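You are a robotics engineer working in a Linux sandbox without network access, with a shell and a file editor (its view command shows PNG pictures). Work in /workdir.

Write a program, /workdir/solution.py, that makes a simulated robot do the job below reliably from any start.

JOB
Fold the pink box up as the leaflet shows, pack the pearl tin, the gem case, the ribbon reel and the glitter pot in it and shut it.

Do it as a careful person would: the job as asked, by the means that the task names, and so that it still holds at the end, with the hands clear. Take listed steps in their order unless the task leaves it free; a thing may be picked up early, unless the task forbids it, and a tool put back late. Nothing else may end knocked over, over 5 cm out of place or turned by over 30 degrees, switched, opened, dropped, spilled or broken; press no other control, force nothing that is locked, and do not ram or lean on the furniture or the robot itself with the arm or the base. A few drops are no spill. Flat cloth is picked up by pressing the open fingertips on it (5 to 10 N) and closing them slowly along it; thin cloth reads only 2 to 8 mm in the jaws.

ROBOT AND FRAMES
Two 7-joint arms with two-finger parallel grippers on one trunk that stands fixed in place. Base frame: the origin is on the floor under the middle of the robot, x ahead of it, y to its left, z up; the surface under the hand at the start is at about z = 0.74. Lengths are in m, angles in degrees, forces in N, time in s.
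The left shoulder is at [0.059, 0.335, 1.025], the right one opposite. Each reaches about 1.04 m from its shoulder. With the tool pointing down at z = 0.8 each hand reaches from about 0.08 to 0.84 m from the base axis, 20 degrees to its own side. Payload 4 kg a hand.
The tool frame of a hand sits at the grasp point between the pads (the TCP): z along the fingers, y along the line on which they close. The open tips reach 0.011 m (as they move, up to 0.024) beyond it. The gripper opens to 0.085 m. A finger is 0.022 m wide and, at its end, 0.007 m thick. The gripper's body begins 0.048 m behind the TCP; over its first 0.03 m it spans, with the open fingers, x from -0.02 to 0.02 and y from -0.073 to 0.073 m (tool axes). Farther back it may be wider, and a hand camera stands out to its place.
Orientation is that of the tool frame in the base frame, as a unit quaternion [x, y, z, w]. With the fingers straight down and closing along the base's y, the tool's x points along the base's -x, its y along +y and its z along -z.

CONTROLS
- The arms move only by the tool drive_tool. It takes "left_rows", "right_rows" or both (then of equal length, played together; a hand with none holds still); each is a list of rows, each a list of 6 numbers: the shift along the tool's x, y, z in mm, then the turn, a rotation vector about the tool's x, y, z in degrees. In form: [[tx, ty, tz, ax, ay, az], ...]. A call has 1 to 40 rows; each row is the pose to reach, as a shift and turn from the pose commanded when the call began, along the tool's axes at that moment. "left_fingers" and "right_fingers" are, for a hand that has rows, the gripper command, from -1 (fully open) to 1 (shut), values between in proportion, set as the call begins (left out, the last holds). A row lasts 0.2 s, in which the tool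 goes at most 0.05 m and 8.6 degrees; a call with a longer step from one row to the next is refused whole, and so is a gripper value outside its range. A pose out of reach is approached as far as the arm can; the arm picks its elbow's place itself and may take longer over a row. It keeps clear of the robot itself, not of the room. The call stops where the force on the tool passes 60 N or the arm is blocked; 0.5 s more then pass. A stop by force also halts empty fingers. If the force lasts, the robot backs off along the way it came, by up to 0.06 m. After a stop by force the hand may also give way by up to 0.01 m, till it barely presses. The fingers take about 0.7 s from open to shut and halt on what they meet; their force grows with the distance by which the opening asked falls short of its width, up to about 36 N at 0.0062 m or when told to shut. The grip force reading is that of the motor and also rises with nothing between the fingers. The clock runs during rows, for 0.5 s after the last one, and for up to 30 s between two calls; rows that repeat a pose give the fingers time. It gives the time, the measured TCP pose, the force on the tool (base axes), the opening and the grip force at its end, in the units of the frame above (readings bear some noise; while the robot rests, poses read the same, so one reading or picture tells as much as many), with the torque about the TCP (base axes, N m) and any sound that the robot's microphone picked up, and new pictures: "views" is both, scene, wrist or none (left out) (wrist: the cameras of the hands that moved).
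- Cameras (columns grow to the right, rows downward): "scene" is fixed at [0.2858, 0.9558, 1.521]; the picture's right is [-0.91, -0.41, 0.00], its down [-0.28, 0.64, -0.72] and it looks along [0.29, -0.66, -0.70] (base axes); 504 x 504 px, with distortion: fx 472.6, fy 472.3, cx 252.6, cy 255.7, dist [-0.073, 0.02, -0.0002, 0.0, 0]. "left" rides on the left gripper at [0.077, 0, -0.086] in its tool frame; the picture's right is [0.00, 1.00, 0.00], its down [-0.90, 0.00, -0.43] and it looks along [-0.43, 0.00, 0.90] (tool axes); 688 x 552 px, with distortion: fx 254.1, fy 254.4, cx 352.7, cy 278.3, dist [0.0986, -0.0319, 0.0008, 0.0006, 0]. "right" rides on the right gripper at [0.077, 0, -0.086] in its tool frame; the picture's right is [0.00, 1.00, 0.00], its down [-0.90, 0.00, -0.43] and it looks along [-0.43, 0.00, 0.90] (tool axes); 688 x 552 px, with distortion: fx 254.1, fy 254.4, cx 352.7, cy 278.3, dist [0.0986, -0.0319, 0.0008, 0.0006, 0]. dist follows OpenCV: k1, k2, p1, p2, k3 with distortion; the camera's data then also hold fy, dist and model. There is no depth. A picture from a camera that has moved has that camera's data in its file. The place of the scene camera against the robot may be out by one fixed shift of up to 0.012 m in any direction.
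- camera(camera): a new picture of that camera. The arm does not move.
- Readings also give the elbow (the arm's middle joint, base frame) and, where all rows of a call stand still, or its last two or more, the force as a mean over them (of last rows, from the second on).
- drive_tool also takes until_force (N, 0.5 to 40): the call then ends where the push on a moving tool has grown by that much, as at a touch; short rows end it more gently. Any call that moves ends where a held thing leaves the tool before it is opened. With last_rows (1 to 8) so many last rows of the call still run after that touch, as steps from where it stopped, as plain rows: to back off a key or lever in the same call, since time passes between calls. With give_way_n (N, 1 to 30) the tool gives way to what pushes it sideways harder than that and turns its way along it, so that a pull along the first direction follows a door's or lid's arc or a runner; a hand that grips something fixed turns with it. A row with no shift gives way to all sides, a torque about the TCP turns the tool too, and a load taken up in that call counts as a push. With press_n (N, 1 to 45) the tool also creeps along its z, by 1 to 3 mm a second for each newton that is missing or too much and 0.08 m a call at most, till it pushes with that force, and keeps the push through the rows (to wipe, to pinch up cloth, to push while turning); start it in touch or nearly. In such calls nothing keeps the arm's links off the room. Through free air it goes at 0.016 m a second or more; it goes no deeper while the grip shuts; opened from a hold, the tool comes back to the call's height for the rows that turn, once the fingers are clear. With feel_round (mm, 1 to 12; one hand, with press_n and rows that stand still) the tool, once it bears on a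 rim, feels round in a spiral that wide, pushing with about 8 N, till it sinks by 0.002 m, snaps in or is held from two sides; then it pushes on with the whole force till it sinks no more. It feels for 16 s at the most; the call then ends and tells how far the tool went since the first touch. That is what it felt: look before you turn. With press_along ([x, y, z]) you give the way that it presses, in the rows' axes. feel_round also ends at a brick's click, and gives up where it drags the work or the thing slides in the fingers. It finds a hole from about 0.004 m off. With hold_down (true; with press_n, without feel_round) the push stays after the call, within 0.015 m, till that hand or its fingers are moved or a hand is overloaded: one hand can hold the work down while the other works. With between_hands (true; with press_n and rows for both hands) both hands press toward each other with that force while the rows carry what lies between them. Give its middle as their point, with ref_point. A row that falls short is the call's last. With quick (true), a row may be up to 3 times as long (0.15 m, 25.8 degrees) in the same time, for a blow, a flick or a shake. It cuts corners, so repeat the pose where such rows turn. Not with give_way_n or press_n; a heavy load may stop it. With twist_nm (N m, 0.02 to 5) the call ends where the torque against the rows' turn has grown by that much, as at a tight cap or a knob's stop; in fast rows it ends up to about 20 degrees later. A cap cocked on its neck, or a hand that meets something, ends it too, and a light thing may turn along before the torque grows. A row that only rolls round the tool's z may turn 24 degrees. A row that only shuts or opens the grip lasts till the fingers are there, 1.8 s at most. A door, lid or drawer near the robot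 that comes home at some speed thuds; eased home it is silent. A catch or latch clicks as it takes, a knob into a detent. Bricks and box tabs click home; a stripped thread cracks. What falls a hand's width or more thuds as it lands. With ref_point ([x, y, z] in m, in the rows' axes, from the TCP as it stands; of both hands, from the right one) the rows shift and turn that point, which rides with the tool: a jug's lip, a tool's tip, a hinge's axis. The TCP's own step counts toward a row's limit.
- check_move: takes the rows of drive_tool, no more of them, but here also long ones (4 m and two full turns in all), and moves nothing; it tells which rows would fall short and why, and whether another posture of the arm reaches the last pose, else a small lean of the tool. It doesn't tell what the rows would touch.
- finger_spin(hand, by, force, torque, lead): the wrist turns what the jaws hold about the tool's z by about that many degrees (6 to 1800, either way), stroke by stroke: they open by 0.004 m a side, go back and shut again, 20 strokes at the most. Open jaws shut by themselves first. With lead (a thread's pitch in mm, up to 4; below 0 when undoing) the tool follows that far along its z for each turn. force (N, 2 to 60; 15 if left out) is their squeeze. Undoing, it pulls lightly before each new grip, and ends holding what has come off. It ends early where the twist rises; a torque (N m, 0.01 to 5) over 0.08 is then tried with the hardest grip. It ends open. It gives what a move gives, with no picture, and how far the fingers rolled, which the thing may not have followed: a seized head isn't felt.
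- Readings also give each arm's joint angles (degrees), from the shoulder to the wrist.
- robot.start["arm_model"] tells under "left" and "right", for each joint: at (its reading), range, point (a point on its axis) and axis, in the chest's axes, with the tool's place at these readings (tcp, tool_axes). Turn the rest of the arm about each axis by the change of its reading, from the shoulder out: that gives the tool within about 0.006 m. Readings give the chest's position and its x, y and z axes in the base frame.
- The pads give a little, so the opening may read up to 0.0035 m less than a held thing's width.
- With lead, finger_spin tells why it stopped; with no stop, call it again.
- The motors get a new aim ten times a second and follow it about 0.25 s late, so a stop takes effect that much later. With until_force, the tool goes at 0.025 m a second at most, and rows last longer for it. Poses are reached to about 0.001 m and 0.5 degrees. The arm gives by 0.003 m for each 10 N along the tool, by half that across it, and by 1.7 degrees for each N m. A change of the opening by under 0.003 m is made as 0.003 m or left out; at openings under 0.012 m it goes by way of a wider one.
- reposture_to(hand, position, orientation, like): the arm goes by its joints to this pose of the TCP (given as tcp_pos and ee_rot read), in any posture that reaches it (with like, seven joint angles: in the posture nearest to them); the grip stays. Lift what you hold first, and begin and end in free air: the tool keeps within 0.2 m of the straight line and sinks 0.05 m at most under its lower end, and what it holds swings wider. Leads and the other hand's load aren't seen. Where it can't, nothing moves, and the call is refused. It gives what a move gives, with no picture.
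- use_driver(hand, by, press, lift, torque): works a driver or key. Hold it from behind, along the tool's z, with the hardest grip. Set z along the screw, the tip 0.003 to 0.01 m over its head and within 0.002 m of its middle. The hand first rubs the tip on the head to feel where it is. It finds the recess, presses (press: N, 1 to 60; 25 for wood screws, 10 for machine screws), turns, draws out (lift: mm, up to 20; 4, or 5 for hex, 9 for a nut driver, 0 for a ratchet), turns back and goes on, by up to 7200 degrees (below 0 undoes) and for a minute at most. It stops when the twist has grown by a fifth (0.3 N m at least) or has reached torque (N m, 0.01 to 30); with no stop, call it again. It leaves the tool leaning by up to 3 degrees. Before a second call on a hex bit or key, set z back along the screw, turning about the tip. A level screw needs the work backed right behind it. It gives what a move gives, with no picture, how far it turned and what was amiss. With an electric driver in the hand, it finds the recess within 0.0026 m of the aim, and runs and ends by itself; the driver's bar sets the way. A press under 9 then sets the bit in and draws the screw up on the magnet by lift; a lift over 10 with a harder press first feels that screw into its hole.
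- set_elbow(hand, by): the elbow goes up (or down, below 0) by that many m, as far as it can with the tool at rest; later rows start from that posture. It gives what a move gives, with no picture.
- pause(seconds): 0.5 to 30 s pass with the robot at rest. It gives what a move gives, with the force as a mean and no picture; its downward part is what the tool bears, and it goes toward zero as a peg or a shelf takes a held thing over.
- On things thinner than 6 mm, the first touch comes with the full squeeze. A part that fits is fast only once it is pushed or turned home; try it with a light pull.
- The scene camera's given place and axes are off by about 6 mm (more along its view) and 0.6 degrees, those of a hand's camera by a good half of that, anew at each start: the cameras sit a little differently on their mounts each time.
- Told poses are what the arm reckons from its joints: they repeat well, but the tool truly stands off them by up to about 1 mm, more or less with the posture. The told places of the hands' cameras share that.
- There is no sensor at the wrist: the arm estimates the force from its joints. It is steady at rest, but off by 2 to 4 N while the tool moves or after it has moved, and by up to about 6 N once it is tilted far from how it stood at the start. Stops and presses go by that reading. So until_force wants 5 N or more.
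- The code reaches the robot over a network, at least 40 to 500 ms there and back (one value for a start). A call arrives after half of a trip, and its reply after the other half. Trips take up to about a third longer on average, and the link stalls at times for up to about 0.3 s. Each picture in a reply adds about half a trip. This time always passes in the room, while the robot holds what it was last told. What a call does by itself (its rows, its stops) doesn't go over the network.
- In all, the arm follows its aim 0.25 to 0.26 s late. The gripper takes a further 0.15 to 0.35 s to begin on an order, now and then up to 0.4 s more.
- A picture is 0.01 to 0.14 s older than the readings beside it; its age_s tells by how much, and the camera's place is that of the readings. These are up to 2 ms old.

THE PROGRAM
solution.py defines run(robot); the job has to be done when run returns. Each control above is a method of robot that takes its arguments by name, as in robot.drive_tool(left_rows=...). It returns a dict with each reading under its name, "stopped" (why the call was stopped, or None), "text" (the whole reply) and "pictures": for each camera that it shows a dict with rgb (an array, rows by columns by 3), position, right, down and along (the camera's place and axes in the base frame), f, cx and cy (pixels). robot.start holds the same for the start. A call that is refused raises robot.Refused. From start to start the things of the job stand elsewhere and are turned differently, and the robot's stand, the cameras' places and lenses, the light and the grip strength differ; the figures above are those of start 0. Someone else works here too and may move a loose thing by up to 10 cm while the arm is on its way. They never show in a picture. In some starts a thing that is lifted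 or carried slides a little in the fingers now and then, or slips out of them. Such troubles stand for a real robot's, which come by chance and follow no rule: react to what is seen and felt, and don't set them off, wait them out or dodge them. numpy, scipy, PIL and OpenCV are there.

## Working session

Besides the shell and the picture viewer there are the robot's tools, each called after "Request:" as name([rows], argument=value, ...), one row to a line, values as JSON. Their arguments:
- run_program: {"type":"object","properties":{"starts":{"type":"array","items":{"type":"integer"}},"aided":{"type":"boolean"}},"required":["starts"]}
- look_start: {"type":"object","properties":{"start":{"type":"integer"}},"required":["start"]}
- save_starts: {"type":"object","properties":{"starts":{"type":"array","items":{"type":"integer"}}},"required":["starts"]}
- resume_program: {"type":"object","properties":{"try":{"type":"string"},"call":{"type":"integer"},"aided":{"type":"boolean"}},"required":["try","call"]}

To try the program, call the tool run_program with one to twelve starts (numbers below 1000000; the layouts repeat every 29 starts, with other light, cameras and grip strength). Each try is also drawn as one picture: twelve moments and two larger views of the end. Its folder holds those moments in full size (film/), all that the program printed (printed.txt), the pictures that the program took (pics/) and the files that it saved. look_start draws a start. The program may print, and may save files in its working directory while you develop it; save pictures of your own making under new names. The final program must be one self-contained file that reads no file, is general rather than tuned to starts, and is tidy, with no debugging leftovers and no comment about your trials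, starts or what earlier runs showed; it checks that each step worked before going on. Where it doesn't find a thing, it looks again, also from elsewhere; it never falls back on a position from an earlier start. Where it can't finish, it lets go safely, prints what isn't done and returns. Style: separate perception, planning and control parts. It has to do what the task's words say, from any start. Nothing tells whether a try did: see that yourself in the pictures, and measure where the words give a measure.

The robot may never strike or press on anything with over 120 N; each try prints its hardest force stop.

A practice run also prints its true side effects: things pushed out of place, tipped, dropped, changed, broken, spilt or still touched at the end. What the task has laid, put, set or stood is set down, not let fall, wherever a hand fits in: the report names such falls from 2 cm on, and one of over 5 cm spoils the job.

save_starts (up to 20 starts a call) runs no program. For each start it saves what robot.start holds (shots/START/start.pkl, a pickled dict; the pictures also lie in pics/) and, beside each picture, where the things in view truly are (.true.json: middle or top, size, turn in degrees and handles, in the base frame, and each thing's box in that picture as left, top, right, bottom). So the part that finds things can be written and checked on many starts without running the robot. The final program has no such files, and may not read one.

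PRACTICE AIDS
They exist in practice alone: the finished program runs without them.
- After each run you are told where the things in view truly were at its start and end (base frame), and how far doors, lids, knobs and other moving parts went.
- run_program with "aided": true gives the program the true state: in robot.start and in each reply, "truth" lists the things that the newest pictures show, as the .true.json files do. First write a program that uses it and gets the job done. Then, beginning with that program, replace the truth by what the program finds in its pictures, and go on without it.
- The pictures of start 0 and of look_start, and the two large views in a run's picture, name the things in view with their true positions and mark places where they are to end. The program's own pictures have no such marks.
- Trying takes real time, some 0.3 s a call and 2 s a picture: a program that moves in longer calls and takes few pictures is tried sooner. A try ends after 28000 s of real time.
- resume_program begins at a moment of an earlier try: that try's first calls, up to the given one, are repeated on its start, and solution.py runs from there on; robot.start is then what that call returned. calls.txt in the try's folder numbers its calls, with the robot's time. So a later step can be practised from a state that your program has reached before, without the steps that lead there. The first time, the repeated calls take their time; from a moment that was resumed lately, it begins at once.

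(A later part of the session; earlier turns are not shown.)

View /workdir/tmp/v.png

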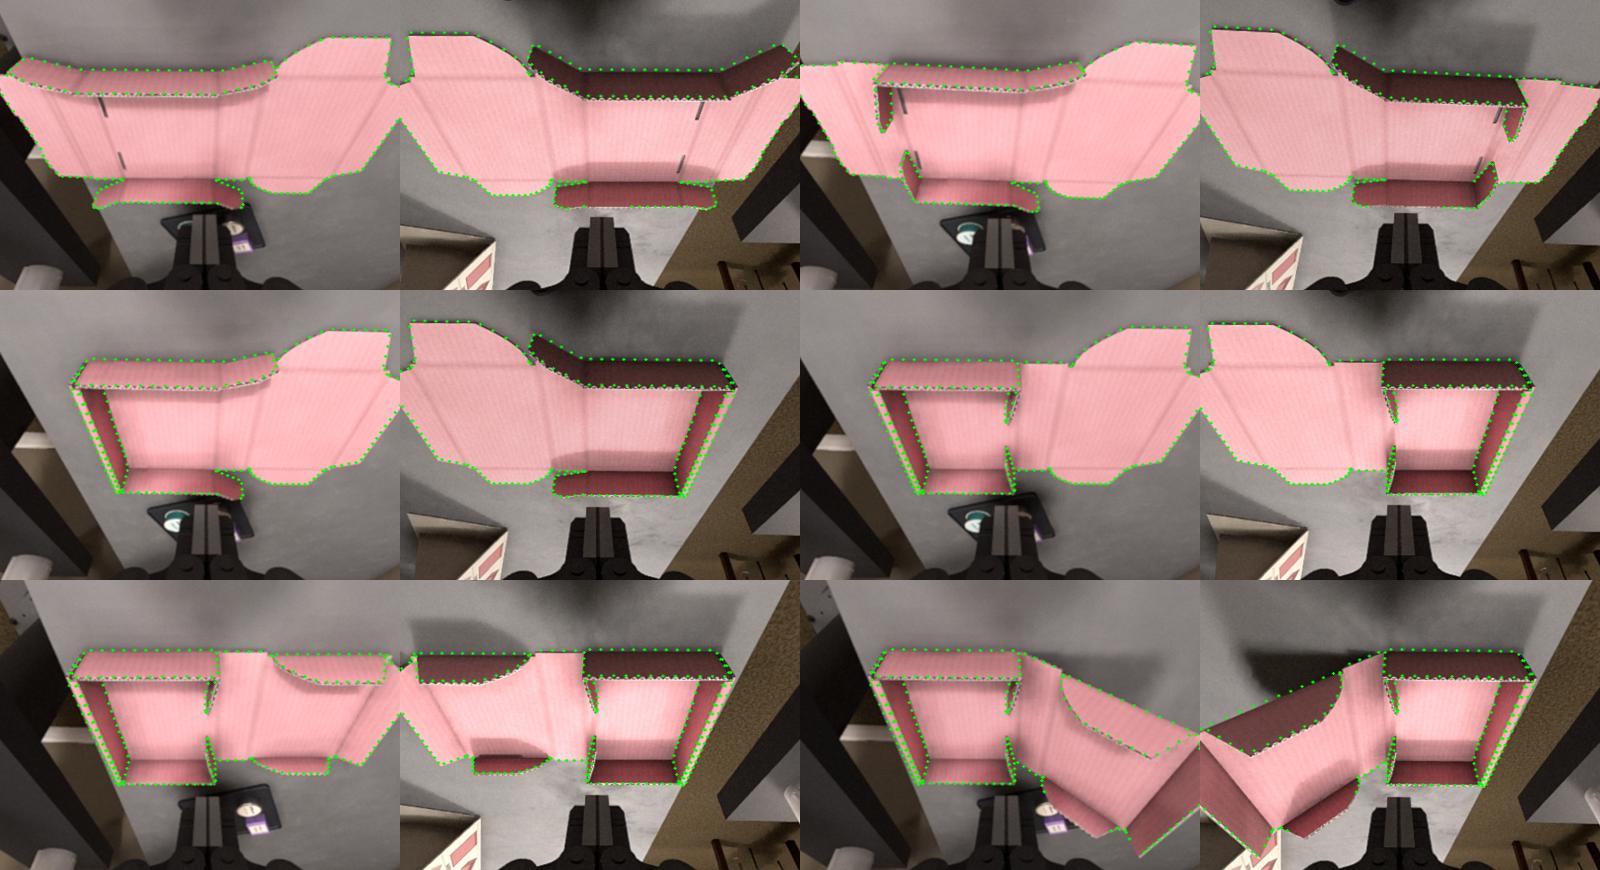

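```bash
cd /workdir && ls && ls src tmp && wc -l src/*.py && cat src/a_geo.py src/b_view.py
```

```text
__pycache__
arm.py
build.py
cam.py
lib.py
model.py
ops.py
ops2.py
ops3.py
ops4.py
pics
runs
shots
solution.py
src
start0
summ.py
t1.py
tmp
src:
a_geo.py
b_view.py
c_find.py
d_track.py
e_moves.py
f_place.py
g_arms.py
h_job.py

tmp:
a.png
a1.py
a2.py
a3.py
b.png
dev.py
layouts.pkl
mock.py
ops4_good.py
parts.py
sc.png
t_plan.py
t_start.py
t_t2.py
t_t3.py
t_terms.py
top.png
top.py
v.png
z_aided.py
z_check.py
z_phys.py
  204 src/a_geo.py
  118 src/b_view.py
  197 src/c_find.py
   16 src/d_track.py
  299 src/e_moves.py
  191 src/f_place.py
  192 src/g_arms.py
  239 src/h_job.py
 1456 total
"""Fold a pink mailer box from its flat blank, pack four craft supplies into it and shut it.

Lengths are in mm, angles in degrees. The world frame is the robot's base frame with z counted
from the table top. A "place" is (x, y, heading) on the table. The box frame has its origin under
the middle of the box's base, X toward the lid and Y to the left. A hand's "pose" is the point
between its fingertips with the tool's axes.
"""
import re
from collections import namedtuple
from contextlib import suppress
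from functools import partial

import cv2
import numpy as np
from scipy import sparse
from scipy.optimize import least_squares
from scipy.sparse.csgraph import dijkstra
from scipy.spatial.transform import Rotation

# ==================================================================================== geometry

TABLE = np.array([0.0, 0.0, 740.0])
X, Y, Z = np.eye(3)
HANDS = ("left", "right")
OTHER = {"left": "right", "right": "left"}
SIGN = {"left": 1, "right": -1}
WORLD = np.zeros(3)


class Trouble(Exception):
    """A step did not go as planned."""


def sind(angle):
    return np.sin(np.radians(angle))


def cosd(angle):
    return np.cos(np.radians(angle))


def wrap(angle):
    return (angle + 180) % 360 - 180


def vec(*values):
    return np.array(values, float)


def unit(v):
    return v / np.maximum(np.linalg.norm(v, axis=-1, keepdims=True), 1e-9)


def dot(a, b):
    return np.sum(a * b, axis=-1)


def bearing(v):
    return np.degrees(np.arctan2(v[..., 1], v[..., 0]))


def toward(azimuth):
    return vec(cosd(azimuth), sind(azimuth), 0)


def turn(axis, angle):
    return cv2.Rodrigues(np.radians(angle) * np.asarray(axis, float))[0]


def angle_between(a, b):
    return np.degrees(np.arccos(np.clip((np.sum(a * b) - 1) / 2, -1, 1)))


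def ramp(value, low, high):
    """-1 at `low`, +1 at `high`, linear in between."""
    return np.clip(2 * (value - low) / (high - low) - 1, -1, 1)


def tool(camera, lean=0, lean_to=0):
    """Tool axes: fingers down, camera toward one azimuth, the body leaning toward another."""
    upright = np.column_stack([toward(camera), toward(camera - 90), -Z])
    return turn(toward(lean_to + 90), lean) @ upright


def to_world(place, points):
    """Points (n, 3) of a placed thing in the world; places (m, 3) give (m, n, 3)."""
    place, points = np.asarray(place, float), np.asarray(points, float)
    x, y, heading = np.moveaxis(place if place.ndim == 1 else place[:, None], -1, 0)
    c, s = cosd(heading), sind(heading)
    px, py, pz = np.moveaxis(points, -1, 0)
    return np.stack(np.broadcast_arrays(x + c * px - s * py, y + s * px + c * py, pz), -1)


def to_local(place, points):
    return (np.asarray(points, float) - [place[0], place[1], 0]) @ turn(Z, place[2])


def outline_points(outline, spacing):
    """Points along a polygon, with its inward normal there."""
    outline = np.asarray(outline, float)
    sense = np.sign(cv2.contourArea(outline.astype(np.float32), oriented=True))
    points, inward = [], []
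    for a, b in zip(outline, np.roll(outline, -1, 0)):
        count = round(np.linalg.norm(b - a) / spacing)
        points += [a + (b - a) * (i + 0.5) / count for i in range(count)]
        inward += [sense * unit(vec(a[1] - b[1], b[0] - a[0]))] * count
    return np.array(points), np.array(inward)


def half_planes(outline, count=10):
    """Rows (a, b, c) with a x + b y + c >= 0 inside the outline's convex hull."""
    hull = cv2.convexHull(np.float32(outline))[:, 0].astype(float)
    inward = unit((np.roll(hull, -1, 0) - hull) @ [[0, 1], [-1, 0]])
    return np.resize(np.c_[inward, -dot(inward, hull)], (count, 3))


def at_height(points, z):
    points = np.asarray(points, float)
    return np.concatenate([points, np.full(points.shape[:-1] + (1,), float(z))], -1)


def lattice(*axes):
    return np.stack(np.meshgrid(*axes, indexing="ij"), -1).reshape(-1, len(axes)).astype(float)


# ------------------------------------------------------------------------------ the things

CARD = 3.0
Panel = namedtuple("Panel", "parent hinge axis outline")


def blank_panels():
    """The panels of the flat blank in the box frame; a positive angle folds a panel up."""
    def across(half):
        return np.array(half + [(x, -y) for x, y in half[::-1]], float)

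    panels = {
        "base": Panel(None, None, None, across([(-71.5, 86.5), (71.5, 86.5)])),
        "front wall": Panel("base", -71.5 * X, Y, across([(-119.6, 87.3), (-71.5, 87.3)])),
        "wall top": Panel("front wall", -119.6 * X, Y, across([(-126.2, 84), (-119.6, 84)])),
        "inner wall": Panel("wall top", -126.2 * X, Y, across(
            [(-171.5, 29.5), (-174.3, 31.5), (-174.3, 63.5), (-171.5, 65.5), (-171.5, 81), (-126.2, 84)])),
        "back wall": Panel("base", 71.5 * X, -Y, across([(71.5, 87.3), (119.5, 87.3)])),
        "lid": Panel("back wall", 119.5 * X, -Y, across([(119.5, 83), (252.7, 83)])),
        "flap": Panel("lid", 252.7 * X, -Y, across([(252.7, 77), (292, 65)])),
    }
    side = [(-68.2, 86.5), (68.2, 86.5), (68.2, 135), (-68.2, 135)]
    front_ear = [(-68.2, 89.3), (-68.2, 133.3), (-106.5, 133.3), (-126.5, 123.5), (-126.5, 89.3)]
    back_ear = [(68.2, 89.3), (122.3, 89.3), (122.3, 123.5), (104, 133.3), (68.2, 133.3)]
    wing = [(126, 82), (245.5, 82), (231, 122), (170, 122), (150, 112), (139, 104), (132, 97), (127.5, 89)]
    for name, s in SIGN.items():
        flip = vec(1, s)
        panels[f"{name} side"] = Panel("base", s * 86.5 * Y, s * X, flip * side)
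        panels[f"{name} front ear"] = Panel(f"{name} side", -68.2 * X, Y, flip * front_ear)
        panels[f"{name} back ear"] = Panel(f"{name} side", 68.2 * X, -Y, flip * back_ear)
        panels[f"{name} wing"] = Panel("lid", s * 82 * Y, s * X, flip * wing)
    return panels


PANELS = blank_panels()
FRONT = ("front wall", "wall top", "inner wall")


def panel_frames(angles):
    """For each panel, the rotation and shift that take its flat mid-plane to its folded place."""
    frames = {"base": (np.eye(3), Z * CARD / 2)}
    for name, panel in PANELS.items():
        if panel.parent:
            axes, shift = frames[panel.parent]
            fold = turn(panel.axis, angles.get(name, 0))
            frames[name] = (axes @ fold, axes @ (panel.hinge - fold @ panel.hinge) + shift)
    return frames


def on_panel(angles, name, flat_point):
    """Where a point of the flat blank is when folded, with its panel's axes."""
    axes, shift = panel_frames(angles)[name]
    return axes @ vec(*flat_point) + shift, axes


def box_points(angles, spacing):
    """Points along the edges of all panels."""
    return np.vstack([at_height(np.vstack([PANELS[name].outline, outline_points(PANELS[name].outline, spacing)[0]]), 0)
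                      @ axes.T + shift for name, (axes, shift) in panel_frames(angles).items()])


Supply = namedtuple("Supply", "length width slot")
SUPPLY_HEIGHT = 20.0
SUPPLIES = {
    "pearl tin": Supply(50, 50, (29, 32)),
    "gem case": Supply(56, 40, (27, -37)),
    "ribbon reel": Supply(50, 50, (-29, 32)),
    "glitter pot": Supply(42, 42, (-31, -37)),
}
TRAY_HALF, TRAY_RIM, TRAY_FLOOR = 90.0, 10.0, 4.0

# The leaflet's easel: origin at the sheet's lower right corner, x to the back, y along the sheet.
EASEL_WIDTH, EASEL_DEPTH = 430.0, 200.0
EASEL_TOP = vec(153, 0, 265)


def fingertip_reach(opening):
    """How far the fingertips stand out beyond the TCP."""
    return np.sqrt(57.15 ** 2 - (opening / 2 - 5.7) ** 2) - 32.9


# ================================================================================== perception

class View:
    """An undistorted picture with its camera's place in the world."""

    def __init__(self, camera, picture, opening=None, mount=None, blockers=np.zeros((0, 4))):
        self.camera, self.blockers = camera, blockers
        self.lens = np.array([[picture["f"], 0, picture["cx"]],
                              [0, picture.get("fy", picture["f"]), picture["cy"]], [0, 0, 1]])
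        self.told = (np.array([picture[key] for key in ("right", "down", "along")], float),
                     1000 * np.asarray(picture["position"], float) - TABLE)
        self.remount(np.zeros(6) if mount is None else mount)
        raw = np.asarray(picture["rgb"])[..., :3]
        rows, columns = raw.shape[:2]
        u, v = cv2.initUndistortRectifyMap(self.lens, np.asarray(picture.get("dist", np.zeros(5)), float),
                                           None, self.lens, (columns, rows), cv2.CV_32FC1)
        self.rgb = cv2.remap(raw, u, v, cv2.INTER_CUBIC).astype(np.float32)
        self.open = (u > 2) & (u < columns - 3) & (v > 2) & (v < rows - 3)
        self.open[[0, -1]] = self.open[:, [0, -1]] = False
        if opening is not None:
            across, down = np.abs(u - picture["cx"]), v - picture["cy"]
            above_fingers = down < 22 + 0.2 * opening + np.clip(0.6 * (across - 25 - 1.3 * opening), 0, 110)
            self.open &= above_fingers | ((across < opening) & (down < 170))
        self.open = self.open.astype(np.float32)
        self.table = self.table_colour()
        self.rosiness = 2.5 * self.rgb[..., 0] - 1.5 * self.rgb[..., 1]

    def table_colour(self):
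        """The median of the greyest colours seen over the table."""
        points = at_height(lattice(np.arange(330, 800, 12), np.arange(-450, 550, 12)), 0)
        colours = self.sample(self.rgb, self.project(points)[None])[0][self.shows(points)]
        colours = colours[(colours[:, 0] < 240) & (colours[:, 1] > 55)]
        if len(colours) < 20:
            return vec(145, 140, 138)
        redness = colours[:, 0] / colours[:, 1]
        return np.median(colours[redness <= np.median(redness)], 0)

    def remount(self, mount):
        """Correct the told place by a shift and a turn along the camera's own axes."""
        axes, position = self.told
        self.position = position + mount[:3] @ axes
        self.axes = cv2.Rodrigues(np.radians(mount[3:]))[0].T @ axes

    def project(self, points):
        seen = (points - self.position) @ (self.lens @ self.axes).T
        return seen[..., :2] / np.maximum(seen[..., 2:], 1e-3)

    @staticmethod
    def sample(image, pixels):
        """Interpolated values of an image at pixels (rows, columns, 2); 0 outside it."""
        return cv2.remap(image, np.clip(pixels, -9, 9999).astype(np.float32), None, cv2.INTER_LINEAR)

    def shows(self, points):
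        """Which points lie in the picture, behind neither the own fingers nor a blocker (x, y, z, radius)."""
        rays, to_blockers = points - self.position, self.blockers[:, :3] - self.position
        along = np.clip(rays @ to_blockers.T / dot(rays, rays)[:, None], 0, 1)
        clear = np.linalg.norm(along[..., None] * rays[:, None] - to_blockers, axis=2) > self.blockers[:, 3]
        return clear.all(1) & (self.sample(self.open, self.project(points)[None])[0] > 0.99)

    def edge_drops(self, pixels, outward, offsets):
        """How much rosiness falls across each edge point, at each offset along its outward normal."""
        along = outward @ [[0, 1], [-1, 0]]
        centres = pixels[:, None] + offsets[:, None] * outward[:, None]
        return sum(sign * self.sample(self.rosiness, centres + (side * along - sign * outward)[:, None])
                   for sign in (1, -1) for side in (-2, 0, 2)) / 3

    def tint(self):
        """Brightness and the red and blue tints of each pixel, all relative to the table."""
        red, green, blue = np.moveaxis((cv2.GaussianBlur(self.rgb, (0, 0), 1) + 8) / (self.table + 8), -1, 0)
        return green, np.log(red / green), np.log(blue / green)

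    def evidence(self, kind):
        """A map from -1 (surely not) to 1 (surely) of a kind of surface; 0 where nothing is seen."""
        light, red, blue = self.tint()
        pink = np.minimum(ramp(red, 0.06, 0.2), ramp(self.rgb[..., 0] / self.table[0], 0.55, 0.85))
        if kind == "card":
            value = np.maximum(pink, ramp(self.rgb[..., 0], 242, 254))
        elif kind == "pink":
            value = pink
        elif kind == "dark side":
            value = ramp(np.log(light) - cv2.GaussianBlur(np.log(light), (0, 0), 7), 0.12, -0.12)
        else:
            value = ramp(light, 0.7, 0.5)
        return (value * self.open).astype(np.float32)


def match(clues, xs, ys, headings):
    """The best of a lattice of places, with its mean evidence.

    A clue is a view, its evidence map, points of the thing and the weight of each point.
    """
    shifts = at_height(lattice(xs, ys), 0)
    score = np.zeros((len(headings), len(shifts)), np.float32)
    for view, evidence, points, weights in clues:
        camera = view.lens @ view.axes
        rows, columns = evidence.shape
        moved = ((shifts - view.position) @ camera.T).astype(np.float32).T[:, :, None]
        for i, heading in enumerate(headings):
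            u, v, depth = moved + (camera @ turn(Z, heading) @ points.T).astype(np.float32)[:, None]
            depth = np.maximum(depth, 1)
            u, v = np.clip(u / depth + 0.5, 0, columns - 1), np.clip(v / depth + 0.5, 0, rows - 1)
            score[i] += evidence.ravel()[v.astype(np.int32) * columns + u.astype(np.int32)] @ weights.astype(np.float32)
    i, j = np.unravel_index(np.argmax(score), score.shape)
    return vec(*shifts[j, :2], headings[i]), score[i, j] / max(sum(np.abs(clue[3]).sum() for clue in clues), 1e-9)


def search(clues, centre, spans, step, turn_step, rounds=3):
    """Coarse-to-fine search for the place that fits the clues best."""
    def around(middle, span, spacing):
        return middle + spacing * np.arange(-np.ceil(span / spacing), np.ceil(span / spacing) + 1)

    steps = vec(step, step, turn_step)
    for _ in range(rounds):
        centre, score = match(clues, *map(around, centre, spans, steps))
        spans, steps = 1.5 * steps * (np.asarray(spans) > 0), steps / 2.5
    return vec(centre[0], centre[1], wrap(centre[2])), score
```

```bash
cd /workdir && cat src/c_find.py src/d_track.py
```

```text
# --------------------------------------------------------------------------------- the box

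NAMES = list(PANELS)
PANEL_BOUNDS = np.array([half_planes(panel.outline) for panel in PANELS.values()])


def panel_at(flat_points):
    """Index of the panel on which each point of the flat blank lies, or -1."""
    within = (at_height(flat_points, 1) @ PANEL_BOUNDS.transpose(0, 2, 1)).min(2) > 0
    return np.where(within.any(0), within.argmax(0), -1)


def blank_rim():
    """Sample points on every panel's rim: panel, point, inward normal, and the hinge it lies on or 0."""
    parts = []
    for index, (name, panel) in enumerate(PANELS.items()):
        points, inward = outline_points(panel.outline, 11)
        beyond = panel_at(points - 0.3 * inward)
        hinge = [0 if other in (-1, index) else max(index, other) for other in beyond]
        parts.append((np.full(len(points), index), at_height(points, 0), at_height(inward, 0), np.array(hinge)))
    return [np.concatenate(part) for part in zip(*parts)]


RIM_PANEL, RIM_POINT, RIM_INWARD, RIM_HINGE = blank_rim()


class Shape:
    """The box as it is folded by some angles, in the box frame."""

    def __init__(self, angles):
        frames = panel_frames(angles).values()
        self.axes, self.shifts = np.array([f[0] for f in frames]), np.array([f[1] for f in frames])
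        self.folds = np.array([angles.get(name, 0) for name in NAMES])

    def fold(self, panels, flat_points):
        return np.einsum("nij,nj->ni", self.axes[panels], flat_points) + self.shifts[panels]

    def hides(self, eye, points, margin=0.0):
        """Which points lie behind a panel as seen from the eye."""
        start = np.einsum("pji,pj->pi", self.axes, eye - self.shifts)[:, None]
        rays = (points - eye) @ self.axes
        part = -start[..., 2] / np.where(np.abs(rays[..., 2]) < 1e-6, 1e-6, rays[..., 2])
        hits = at_height((start + part[..., None] * rays)[..., :2], 1)
        return (((hits @ PANEL_BOUNDS.transpose(0, 2, 1)).min(2) > -margin) & (part > 0) & (part < 1)).any(0)

    def edges(self, view, place):
        """The edges of card faces that a view shows: panels, flat points, pixels and outward normals."""
        eye = to_local(place, view.position)
        face = np.sign(dot(self.axes[:, :, 2], eye - self.shifts))[RIM_PANEL]
        flat = RIM_POINT + face[:, None] * Z * CARD / 2
        points, inner = self.fold(RIM_PANEL, flat), self.fold(RIM_PANEL, flat + 3 * RIM_INWARD)
        keep = (RIM_HINGE == 0) | ((face < 0) & (self.folds[RIM_HINGE] > 30))
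        keep &= ~self.hides(eye, points) & ~self.hides(eye, inner) & view.shows(to_world(place, points))
        beside = self.fold(RIM_PANEL, flat + np.cross(RIM_INWARD, Z))
        pixels, inner, beside = (view.project(to_world(place, p[keep])) for p in (points, inner, beside))
        normals = unit(beside - pixels) @ [[0, 1], [-1, 0]]
        return RIM_PANEL[keep], flat[keep], pixels, normals * np.where(dot(normals, inner - pixels) > 0, -1, 1)[:, None]


def edge_support(views, place, angles, slack=1.0):
    """For each edge point in view its panel and how clearly the picture has an edge there (0 to 1)."""
    shape, found = Shape(angles), [(np.zeros(0, int), np.zeros(0))]
    for view in views:
        panels, _, pixels, outward = shape.edges(view, place)
        if len(panels):
            drops = view.edge_drops(pixels, outward, vec(-slack, 0, slack)).max(1)
            found.append((panels, np.clip((drops - 8) / 30, 0, 1)))
    return [np.concatenate(part) for part in zip(*found)]


def scan_hinge(views, place, angles, name, low, high):
    """The angle of one hinge that the pictures' edges support best."""
    trials = np.arange(low, high + 1, 2.0)
    scores = [np.sum(edge_support(views, place, {**angles, name: a})[1] - 0.35) for a in trials]
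    return trials[np.argmax(np.convolve(np.pad(scores, 1, "edge"), [1, 2, 1], "valid"))]


def nearest_edges(view, place, shape, reach):
    """Model edge points, each with the pixel and normal of the picture's edge within reach of it."""
    panels, flat, pixels, outward = shape.edges(view, place)
    if not len(panels):
        return panels, flat, pixels, outward
    offsets = np.arange(-reach, reach + 0.1, 0.5)
    drops = view.edge_drops(pixels, outward, offsets)
    best = np.argmax(drops * np.exp(-0.5 * (offsets / reach) ** 2), 1)
    peak = drops[np.arange(len(best)), best][:, None]
    weights = np.maximum(drops - 0.6 * peak, 0) * (np.abs(offsets - offsets[best][:, None]) <= 1.5) + 1e-9
    found = pixels + outward * (weights @ offsets / weights.sum(1))[:, None]
    keep = (peak[:, 0] > 18) & (best > 0) & (best < len(offsets) - 1)
    return panels[keep], flat[keep], found[keep], outward[keep]


def fit_box(views, place, angles, mounts=None, reaches=(9, 5, 3)):
    """Refine the box's place and folds on the pictures' edges, and the cameras' mounts if given."""
    hinges, cameras = list(angles), list(mounts or {})
    prior = np.r_[place, [angles[name] for name in hinges], np.zeros(6 * len(cameras))]
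    spread = np.r_[30, 30, 10, np.full(len(hinges), 4), np.tile([2, 2, 2, 0.25, 0.25, 0.25], len(cameras))]

    def unpack(values):
        mounted = dict(zip(cameras, values[3 + len(hinges):].reshape(-1, 6)))
        for view in views:
            if view.camera in mounted:
                view.remount(mounted[view.camera])
        return values[:3], dict(zip(hinges, values[3:])), mounted

    def misfit(values, pairs):
        where, folds, _ = unpack(values)
        shape = Shape(folds)
        gaps = [dot(view.project(to_world(where, shape.fold(panels, flat))) - pixels, outward)
                for view, (panels, flat, pixels, outward) in zip(views, pairs)]
        return np.concatenate(gaps + [(values - prior) / spread])

    values = np.concatenate([prior[:3 + len(hinges)]] + [mounts[camera] for camera in cameras])
    for reach in reaches:
        where, folds, _ = unpack(values)
        pairs = [nearest_edges(view, where, Shape(folds), reach) for view in views]
        values = least_squares(misfit, values, args=(pairs,), loss="cauchy", f_scale=reach / 4,
                               x_scale=spread, max_nfev=8).x
    where, folds, mounted = unpack(values)
    if mounts:
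        mounts.update(mounted)
    support = edge_support(views, where, folds)[1]
    return where, folds, support.sum() / (len(support) + 10)


def search_box(views, place, angles, spans):
    """Where the card's colour best matches the box's shape, within spans around a place."""
    shape, clues = Shape(angles), []
    cut = np.flatnonzero(RIM_HINGE == 0)[::2]
    card, beyond = (shape.fold(RIM_PANEL[cut], RIM_POINT[cut] + band * RIM_INWARD[cut]) for band in (8, -8))
    for view in views:
        eye = to_local(place, view.position)
        on_table = eye + (beyond - eye) * (eye[2] / np.maximum(eye[2] - beyond[:, 2:], 1))
        bare = beyond[~shape.hides(eye, on_table, 3)]
        weights = np.r_[np.ones(len(card)), np.full(len(bare), -len(card) / max(len(bare), 1))]
        clues.append((view, view.evidence("card"), np.vstack([card, bare]), weights))
    return search(clues, place, spans, 10, 4)[0]


# ---------------------------------------------------------------------- the things around it

def rectangle(x0, y0, x1, y1):
    return [(x0, y0), (x1, y0), (x1, y1), (x0, y1)]


def border_clue(view, kind, outline, spacing, band, place_points):
    """A clue that a kind of surface lies just inside an outline and not outside it."""
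    points, inward = outline_points(outline, spacing)
    return (view, view.evidence(kind), place_points(np.vstack([points + band * inward, points - band * inward])),
            np.repeat([1.0, -1.0], len(points)))


def find_tray(views, centre, span):
    """The black tray's place, with the evidence for it."""
    outline = rectangle(-TRAY_HALF, -TRAY_HALF, TRAY_HALF, TRAY_HALF)
    clues = [border_clue(view, kind, outline, 25, band, lambda points: at_height(points, TRAY_RIM / 2))
             for view in views for kind, band in (("dark", 13), ("dark side", 7))]
    return search(clues, vec(*centre, 0), (span, span, 45), 10, 7.5)


def find_easel(views):
    """The easel's place, from its sheet's border and the row of pink drawings at its foot."""
    def on_sheet(points):
        return points[:, :1] * Y + points[:, 1:] * unit(EASEL_TOP)

    outline = rectangle(0, 0, EASEL_WIDTH, np.linalg.norm(EASEL_TOP))
    drawings = np.vstack([lattice([55, 82, 110], [28, 50, 72]), lattice([205, 230, 255, 350, 375], [45, 62])])
    margins = np.vstack([lattice([20, 148, 305], [25, 50, 75]), lattice(np.arange(30, 420, 60), [97])])
    clues = []
    for view in views:
        _, evidence, points, weights = border_clue(view, "dark side", outline, 40, 7, on_sheet)
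        clues += [(view, evidence, points, -weights),
                  (view, view.evidence("pink"), on_sheet(np.vstack([drawings, margins])),
                   np.r_[np.ones(len(drawings)), np.full(len(margins), -len(drawings) / len(margins))])]
    return search(clues, vec(670, 400, 0), (260, 240, 32), 12, 4)


def find_table_edge(views, beyond):
    """The x of the table's near edge: the farthest long, straight step in colour short of `beyond`."""
    xs, ys = np.arange(120, beyond, 3.0), np.arange(-100, 420, 10.0)
    maps = [(view, np.log(view.rgb + 10), view.evidence("card")) for view in views]
    best = np.zeros(len(xs))
    for slant in np.arange(-0.09, 0.091, 0.015):
        points = at_height(lattice(xs, ys), 0)
        points[:, 0] += slant * (points[:, 1] - 150)
        steps, seen = 0, 0
        for view, colours, card in maps:
            pixels = np.array([view.project(points + shift * X) for shift in (-5, 5)])
            near, far = view.sample(colours, pixels)
            shown = (view.sample(card, pixels)[1] < -0.5) & view.shows(points - 8 * X)
            change = np.maximum((far - near).mean(1), 2 * (far - near) @ [-1, 0, 1])
            steps, seen = steps + shown * np.clip(change / 0.3, -1, 1), seen + shown
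        best = np.maximum(best, steps.reshape(len(xs), -1).sum(1) / (seen.reshape(len(xs), -1).sum(1) + 15))
    clear = xs[best > max(0.25, 0.55 * best.max())]
    return clear.max() - 5 if len(clear) else beyond


def track_box(views, place, angles, changed):
    return place, angles


def confirm_box(views, place, angles):
    return place


def locate_supply(views, name, place, angles, tray):
    return None


def is_packed(place, spot):
    return np.all(np.abs(to_local(place, spot[:3])[:2]) < [65, 80])
```

```bash
cd /workdir && cat src/e_moves.py
```

```text
# ==================================================================================== planning
#
# A plan maps the names of its phases to lists of moves in the box frame.

Move = namedtuple("Move", "control paths options")
PAD = 11.0
FEEL_DEPTH = 9.0
LIFTS = ("lift", "lift harder", "lift hardest")
SHUT_FINGERS = np.vstack([lattice([-PAD, PAD], [-5.3, 5.3], [0, -37]), lattice([-7, 7], [-12, 12], [-12, -41])])


def drive(hand, path, step=30, opening=None, **options):
    return Move("drive", {hand: path}, dict(options, step=step, openings={} if opening is None else {hand: opening}))


def drive_both(left, right, step):
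    return Move("drive", {"left": left, "right": right}, {"step": step})


def travel(poses, openings=None):
    """From the looking poses through free air; the fingers are shut unless told otherwise."""
    return Move("travel", {hand: [pose] for hand, pose in poses.items()},
                {"openings": {**dict.fromkeys(poses, 0), **(openings or {})}})


def fingers(hand, pose, opening):
    return drive(hand, [pose] * 4, opening=opening)


def hold_down(hand, pose, force):
    return Move("hold_down", {hand: [pose]}, {"force": force})


def let_go(hand, pose):
    return Move("let_go", {hand: [pose]}, {})


def straighten(hand, pose):
    return Move("straighten", {hand: [pose]}, {})


def dwell(seconds):
    return Move("dwell", {}, {"seconds": seconds})


def raised(pose, z):
    return vec(pose[0][0], pose[0][1], z), pose[1]


def shifted(pose, *shift):
    return pose[0] + shift, pose[1]


def backed(pose, distance):
    return pose[0] - distance * pose[1][:, 2], pose[1]


def plan_crease(name, angles, mover, hold, top, wait, camera_turn=0):
    """Lift a flat panel by its edge with the side of the shut fingers and bend it over to `top`."""
    panel = PANELS[name]
    out = np.cross(Z, panel.axis)
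    length = np.max((at_height(panel.outline, 0) - panel.hinge) @ out)
    hinge = panel.hinge + (200 * X if "wing" in name else 0)
    radius, axes, holder = 0.67 * length, tool(bearing(out) + camera_turn), OTHER[mover]

    def at(u, z):
        return hinge + (u + PAD) * out + z * Z, axes

    def lifting(a, squeeze):
        return at(length * cosd(a) - np.interp(a, [0, 15, 40], [squeeze, squeeze - 1, 6]), (length - 4) * sind(a) - 1.5)

    over = [at(radius * cosd(a) - 2 * sind(a), 1.5 + radius * sind(a) + 0.5 * cosd(a))
            for a in [*range(100, top - 4, 10), top]]
    now = angles.get(name, 0)
    outside = length * max(cosd(now), 0) + 12
    rising = [at(length * cosd(a) - 4, min(length * sind(a) - 8, radius))
              for a in np.arange(45 if now < 18 else now, 66, 5)]
    plan = {"reach": [travel({mover: at(outside, 100), holder: raised(hold, 100)})],
            "hold": [hold_down(holder, hold, 40)]}
    if now < 18:
        plan["feel"] = [drive(mover, [at(outside, 15), at(outside, 7)]),
                        drive(mover, [at(outside - 2, -2), at(outside - 12 - FEEL_DEPTH, -2)], 4)]
        for phase, squeeze in zip(LIFTS, (14, 17, 20)):
            plan[phase] = [drive(mover, [lifting(a, squeeze) for a in (0, 0, 2, 4, 6, 8, 10, 13, 16, 20, 25, 30, 35, 40)], 5)]
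        plan["withdraw"] = [drive(mover, [at(outside + 2, 35)])]
    else:
        plan["hold"].append(drive(mover, [at(outside, min(length * sind(now) - 10, radius))]))
    plan["fold"] = [drive(mover, rising + [at(3, radius + 4)] + over, 10), dwell(wait),
                    drive(mover, over[-2::-1] + [at(12, radius + 4), at(32, radius + 4), at(32, 100)]),
                    let_go(holder, raised(hold, 100))]
    return plan


def plan_side(side, angles, mover=None, camera_turn=0, holder_turn=0):
    away = -90 * SIGN[side]
    if camera_turn or holder_turn:
        hold = (vec(0, -60 * SIGN[side], 7.5), tool(away + holder_turn, 20, away))
    else:
        hold = (vec(0, -25 * SIGN[side], 7.5), tool(away, 15, away))
    return plan_crease(f"{side} side", angles, mover or side, hold, 152, 15, camera_turn)


def plan_wing(side, angles):
    away = -90 * SIGN[side]
    return plan_crease(f"{side} wing", angles, side, (vec(200, -25 * SIGN[side], 7.5), tool(away, 15, away)), 175, 5)


def plan_flap(angles):
    """The flap is only bent upright: its spring against the front wall is what keeps the lid shut."""
    return plan_crease("flap", angles, "left", (vec(145, 0, 7.5), tool(-90, 20, 215)), 98, 0)


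def plan_ear(side, end, angles):
    """Sweep an ear round its upright hinge into the box, far enough for it to stay there."""
    s, e, name = SIGN[side], -1 if end == "front" else 1, f"{side} {end} ear"
    top, wait = (150, 0) if end == "front" else (170, 15)
    axes, wall = tool(90 * s), f"{side} side"

    def pushing(a):
        point, panel = on_panel({wall: angles.get(wall, 90), name: a}, name, (108.2 * e, 92 * s, 0))
        tip, normal, push = vec(point[0], point[1], 13), panel[:, 2], unit(panel[:, 2] * [1, 1, 0])
        depth = np.max((tip + SHUT_FINGERS @ axes.T - point) @ normal) + CARD / 2
        return tip - push * depth / (push @ normal), axes

    sweep = [pushing(a) for a in np.linspace(min(angles.get(name, 0), 100) - 16, top, 13)]
    hold = (vec(-25 * e, -30 * s, 7.5), tool(-90 * s, 15, -90 * s))
    back = [pushing(a) for a in range(top - 15, 70, -15)]
    return {"reach": [travel({side: raised(sweep[0], 100), OTHER[side]: raised(hold, 100)})],
            "hold": [hold_down(OTHER[side], hold, 32)],
            "fold": [drive(side, sweep[:1]), drive(side, sweep, 20), dwell(wait),
                     drive(side, back + [raised(back[-1], 100)], 20), let_go(OTHER[side], raised(hold, 100))]}


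def plan_front(angles):
    """Raise the front wall, crease the inner wall, roll it over the ears and press its tabs home."""
    hold, upright = (vec(42, 12, 11), tool(0, 27, 45)), tool(180)

    def at(x, z):
        return vec(x, 0, z), upright

    def lifting(a, radius):
        return at(-71.5 - PAD - radius * cosd(a), radius * sind(a) - 0.6)

    def gripping(*folds):
        tip, axes = on_panel(dict(zip(FRONT, folds)), "inner wall", (-141.2, 18, 0))
        return tip, axes @ turn(Z, 25) @ np.column_stack([Y, Z, X])

    def astride(x, z, tilt):
        """Open fingers, tilted back over the wall, with the leading fingertip at x, z."""
        along, down = vec(cosd(tilt), 0, sind(tilt)), vec(sind(tilt), 0, -cosd(tilt))
        return vec(x, 5, z) - 18 * along - PAD * sind(20) * down, turn(-Y, tilt) @ tool(90, 20, 270)

    def behind(a):
        x, _, z = on_panel(dict(zip(FRONT, (a, 2, 60))), "inner wall", (-150.2, 0, -1.5))[0]
        return astride(x, z, 48)

    scoop = backed(gripping(45, 0, 0), 13)
    rolling = [(-54, 68, 46), (-53, 60, 38), (-53, 52, 35), (-53, 44, 32), (-54, 36, 28), (-57, 28, 18),
               (-61, 22, 8), (-64, 17, 0)]
    pinch, ridge = astride(-50.2, 20, 0), (vec(-67, 60, 66), tool(90, 35, 90))
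    aside, over = (vec(-210, 0, 90), tool(90)), astride(-136, 122, 20)
    wall, _, inner = (angles.get(name, 0) for name in FRONT)
    first = over if inner > 30 else aside if wall > 10 else at(-195, 100)
    plan = {"reach": [travel({"left": raised(hold, 100), "right": first})], "hold": [hold_down("left", hold, 35)]}
    if inner <= 30 and wall <= 10:
        plan["feel"] = [drive("right", [at(-194, 15), at(-194, 7)]),
                        drive("right", [at(-192, -0.6), at(-182.5 + FEEL_DEPTH, -0.6)], 4)]
        plan["lift"] = [drive("right", [lifting(a, 93) for a in (4, 9, 14, 19)]
                              + [lifting(12, 94), lifting(5, 96), at(-186, 6), at(-190, 5), at(-190, -0.6)]
                              + [lifting(0, 93)] * 2 + [lifting(a, 94) for a in range(5, 61, 5)], 10),
                        drive("right", [at(-156, 70), at(-186, 40), at(-206, 40)], 15),
                        straighten("right", aside)]
    if inner <= 30:
        plan["grip"] = [drive("right", [shifted(scoop, *shift) for shift in
                                        ((-40, 0, 10), (-35, 0, -6), (-10, 0, -6), (0, 0, 0))], 20, opening=85),
                        fingers("right", gripping(45, 0, 0), 0)]
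        plan["miss"] = [fingers("right", gripping(45, 0, 0), 60),
                        drive("right", [backed(gripping(45, 0, 0), 60), aside])]
        plan["crease"] = [drive("right", [gripping(*folds) for folds in
                                          ((35, 10, 20), (20, 18, 55), (6, 22, 97), (25, 15, 65), (50, 10, 50))], 10),
                          fingers("right", gripping(50, 10, 50), 40),
                          drive("right", [backed(gripping(50, 10, 50), 55)], 20),
                          straighten("right", over)]
    plan["roll"] = [drive("right", [over, astride(-163, 54, 48)], opening=36),
                    drive("right", [behind(a) for a in (20, 35, 50, 65, 78)], 10),
                    drive("right", [astride(*via) for via in rolling], 4),
                    fingers("right", pinch, 0)]
    plan["lock"] = [let_go("left", raised(hold, 100)), drive("left", [raised(ridge, 95)]),
                    hold_down("left", ridge, 35),
                    fingers("right", pinch, 22), fingers("right", pinch, 0)]
    plan["leave"] = [fingers("right", raised(pinch, 24), 40), drive("right", [raised(pinch, 110)]),
                     let_go("left", raised(ridge, 110))]
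    return plan


def plan_back_wall(angles):
    """Raise the back wall by the lid's left wing, letting the grip turn once on the way."""
    hinge, tilt = vec(71.5, 0, 1.5), turn(X, angles.get("left wing", 100) - 90)
    grasp = vec(195, 82, 1.5) + 16 * tilt[:, 2]
    hold, now = (vec(-74, -55, 55), tool(180, 20, 235)), angles.get("back wall", 0)

    def at(a, lean, pull=0):
        swing = turn(-Y, a)
        return hinge + swing @ (grasp - hinge + pull * X), swing @ tilt @ tool(0, lean, 0)

    return {
        "reach": [travel({"left": shifted(at(now, 22), *(70 * turn(-Y, now) @ tilt[:, 2])), "right": raised(hold, 110)},
                         {"left": 30})],
        "hold": [hold_down("right", hold, 25)],
        "grip": [drive("left", [at(now, 22)]), fingers("left", at(now, 22), 0)],
        "fold": [drive("left", [at(a, 22, 1) for a in [*np.arange(now + 6, 61, 6), 50, 40, 30, 24]], 15),
                 fingers("left", at(24, 22), 14), drive("left", [at(24, 52)]), fingers("left", at(24, 52), 0),
                 drive("left", [at(a, 52, 1) for a in [*range(30, 91, 6), 92]], 15), dwell(15),
                 drive("left", [at(a, 52) for a in (80, 70, 60, 52)], 15),
                 fingers("left", at(52, 52), 30), drive("left", [backed(at(52, 52), 70)]),
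                 let_go("right", raised(hold, 110))],
    }


def plan_packing(angles):
    """The poses over the supplies' slots, to choose the box's place by."""
    return {name: [drive("right", [(vec(*supply.slot, z), tool(0)) for z in (90, 10)], opening=supply.width)]
            for name, supply in SUPPLIES.items()}


def plan_supply(name, foot, heading):
    """Carry a supply from where it stands, by its foot's middle and its long side's heading, to its slot."""
    supply = SUPPLIES[name]
    axes = tool((heading + 90) % 180 - 90 if supply.length > supply.width else 0)
    wide = supply.width + 16
    pick = foot + 7.5 * Z, axes
    grip = backed(pick, fingertip_reach(wide) - fingertip_reach(supply.width))
    slot = vec(*supply.slot, CARD + grip[0][2] - foot[2]), tool(0)
    return {
        "reach": [travel({"right": raised(pick, 75)}, {"right": wide})],
        "lower": [drive("right", [raised(pick, foot[2] + 28)]), drive("right", [pick], 10)],
        "grip": [fingers("right", grip, 0)],
        "lift": [drive("right", [raised(grip, 72)], 15)],
        "carry": [drive("right", [(vec(supply.slot[0], min(foot[1], -130), 72), slot[1]), raised(slot, 72)], 20)],
        "set down": [drive("right", [raised(slot, 24)], 15), drive("right", [slot], 4, until_force=8)],
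        "release": [fingers("right", slot, supply.width + 6), drive("right", [raised(slot, 90)], 20)],
    }


def plan_shutting(angles):
    """The left hand swings the lid over and bears on it; the right tucks the flap in and presses."""
    hold = (vec(-62, -90, 54), tool(215, 28, 255))

    def on_lid(lid, distance, sink):
        return on_panel({"back wall": 90, "lid": lid}, "lid", (119.5 + distance, 20, sink - 1.5))[0]

    def pushing(lid, distance, lean, sink=1):
        axes = tool(0, lean, 0)
        return on_lid(lid, distance, sink) + PAD * axes[:, 0], axes

    def astride(lid, distance, lean, opening, sink=1, camera=90):
        """One fingertip on the lid, the other behind the back wall."""
        return on_lid(lid, distance, sink) + opening / 2 * vec(cosd(lean), 0, -sind(lean)), tool(camera, lean, 0)

    def tucking(lid, flap, lean, sink=0):
        axes = tool(180, lean, 180)
        point = on_panel({"back wall": 90, "lid": lid, "flap": flap}, "flap", (280.7, -15, sink - 1.5))[0]
        return point + PAD * axes[:, 0], axes

    now = angles.get("back wall", 40)
    raising = [(vec(80.5 + 181.2 * cosd(a), 20, 181.2 * sind(a) - 24), tool(0)) for a in np.linspace(now - 6, 85, 6)]
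    start = shifted(raising[0], 20, 0, 8)
    closing = [(10, 102, 1), (20, 95, 4), (28, 85, 9), (35, 75, 14), (43, 60, 20), (50, 48, 26), (55, 40, 30), (58, 36, 32)]
    tucks = [(64, 62, 0, 1), (64, 75, 0, 1), (64, 88, 3, 2), (64, 100, 6, 3), (65, 112, 8, 3), (69, 110, 8, 3),
             (73, 107, 8, 3), (76.5, 103, 8, 3)]
    first, last = tucking(64, 50, 0), tucking(76.5, 103, 8)
    press, shut = (vec(-49, -15, 48), tool(180)), astride(90, 31.5, 39, 42)
    return {
        "reach": [travel({"left": raised(start, 215), "right": raised(hold, 120)})],
        "hold": [hold_down("right", hold, 20)],
        "swing": [drive("left", [start]), drive("left", raising + [pushing(0, 107, 0, 0)], 20),
                  drive("left", [pushing(*via) for via in closing], 12),
                  drive("left", [astride(58, 36, 32, 0, camera=camera) for camera in (0, 45, 90)]),
                  fingers("left", astride(58, 32, 34, 0), 12),
                  drive("left", [astride(58, 32, 34, 20)] + [astride(58, 32, 34, 42)] * 3, opening=42),
                  drive("left", [astride(58, 32, 42, 44)]),
                  let_go("right", (vec(-100, -130, 100), hold[1]))],
        "tuck": [drive("left", [astride(64, 31.5, 39, 42, 2)], 10),
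                 drive("right", [shifted(first, -20, -80, 30), shifted(first, 0, 0, 25)]), drive("right", [first], 6),
                 drive_both([astride(lid, 31.5, 39, 42, 2 + sink) for lid, _, _, sink in tucks],
                            [tucking(*via) for via in tucks], 2),
                 drive("right", [shifted(last, -10, 0, 1), shifted(last, -25, 0, 10), shifted(last, -25, 0, 50)], 8)],
        "press": [drive("right", [shifted(press, 3, 0, 52)]), drive_both([shut], [press], 5)],
        "leave": [drive("left", [backed(shut, 40), shifted(backed(shut, 40), 0, 40, 80)], 20),
                  drive("right", [raised(press, 70), shifted(press, -60, -105, 92)], 15)],
    }


def wall_grip(side, angles, camera):
    """A pose that pinches a raised side wall."""
    tip, _ = on_panel(angles, f"{side} side", (10, 112 * SIGN[side], 0))
    return tip, tool(camera, 90 - angles[f"{side} side"], 90 * SIGN[side])
```

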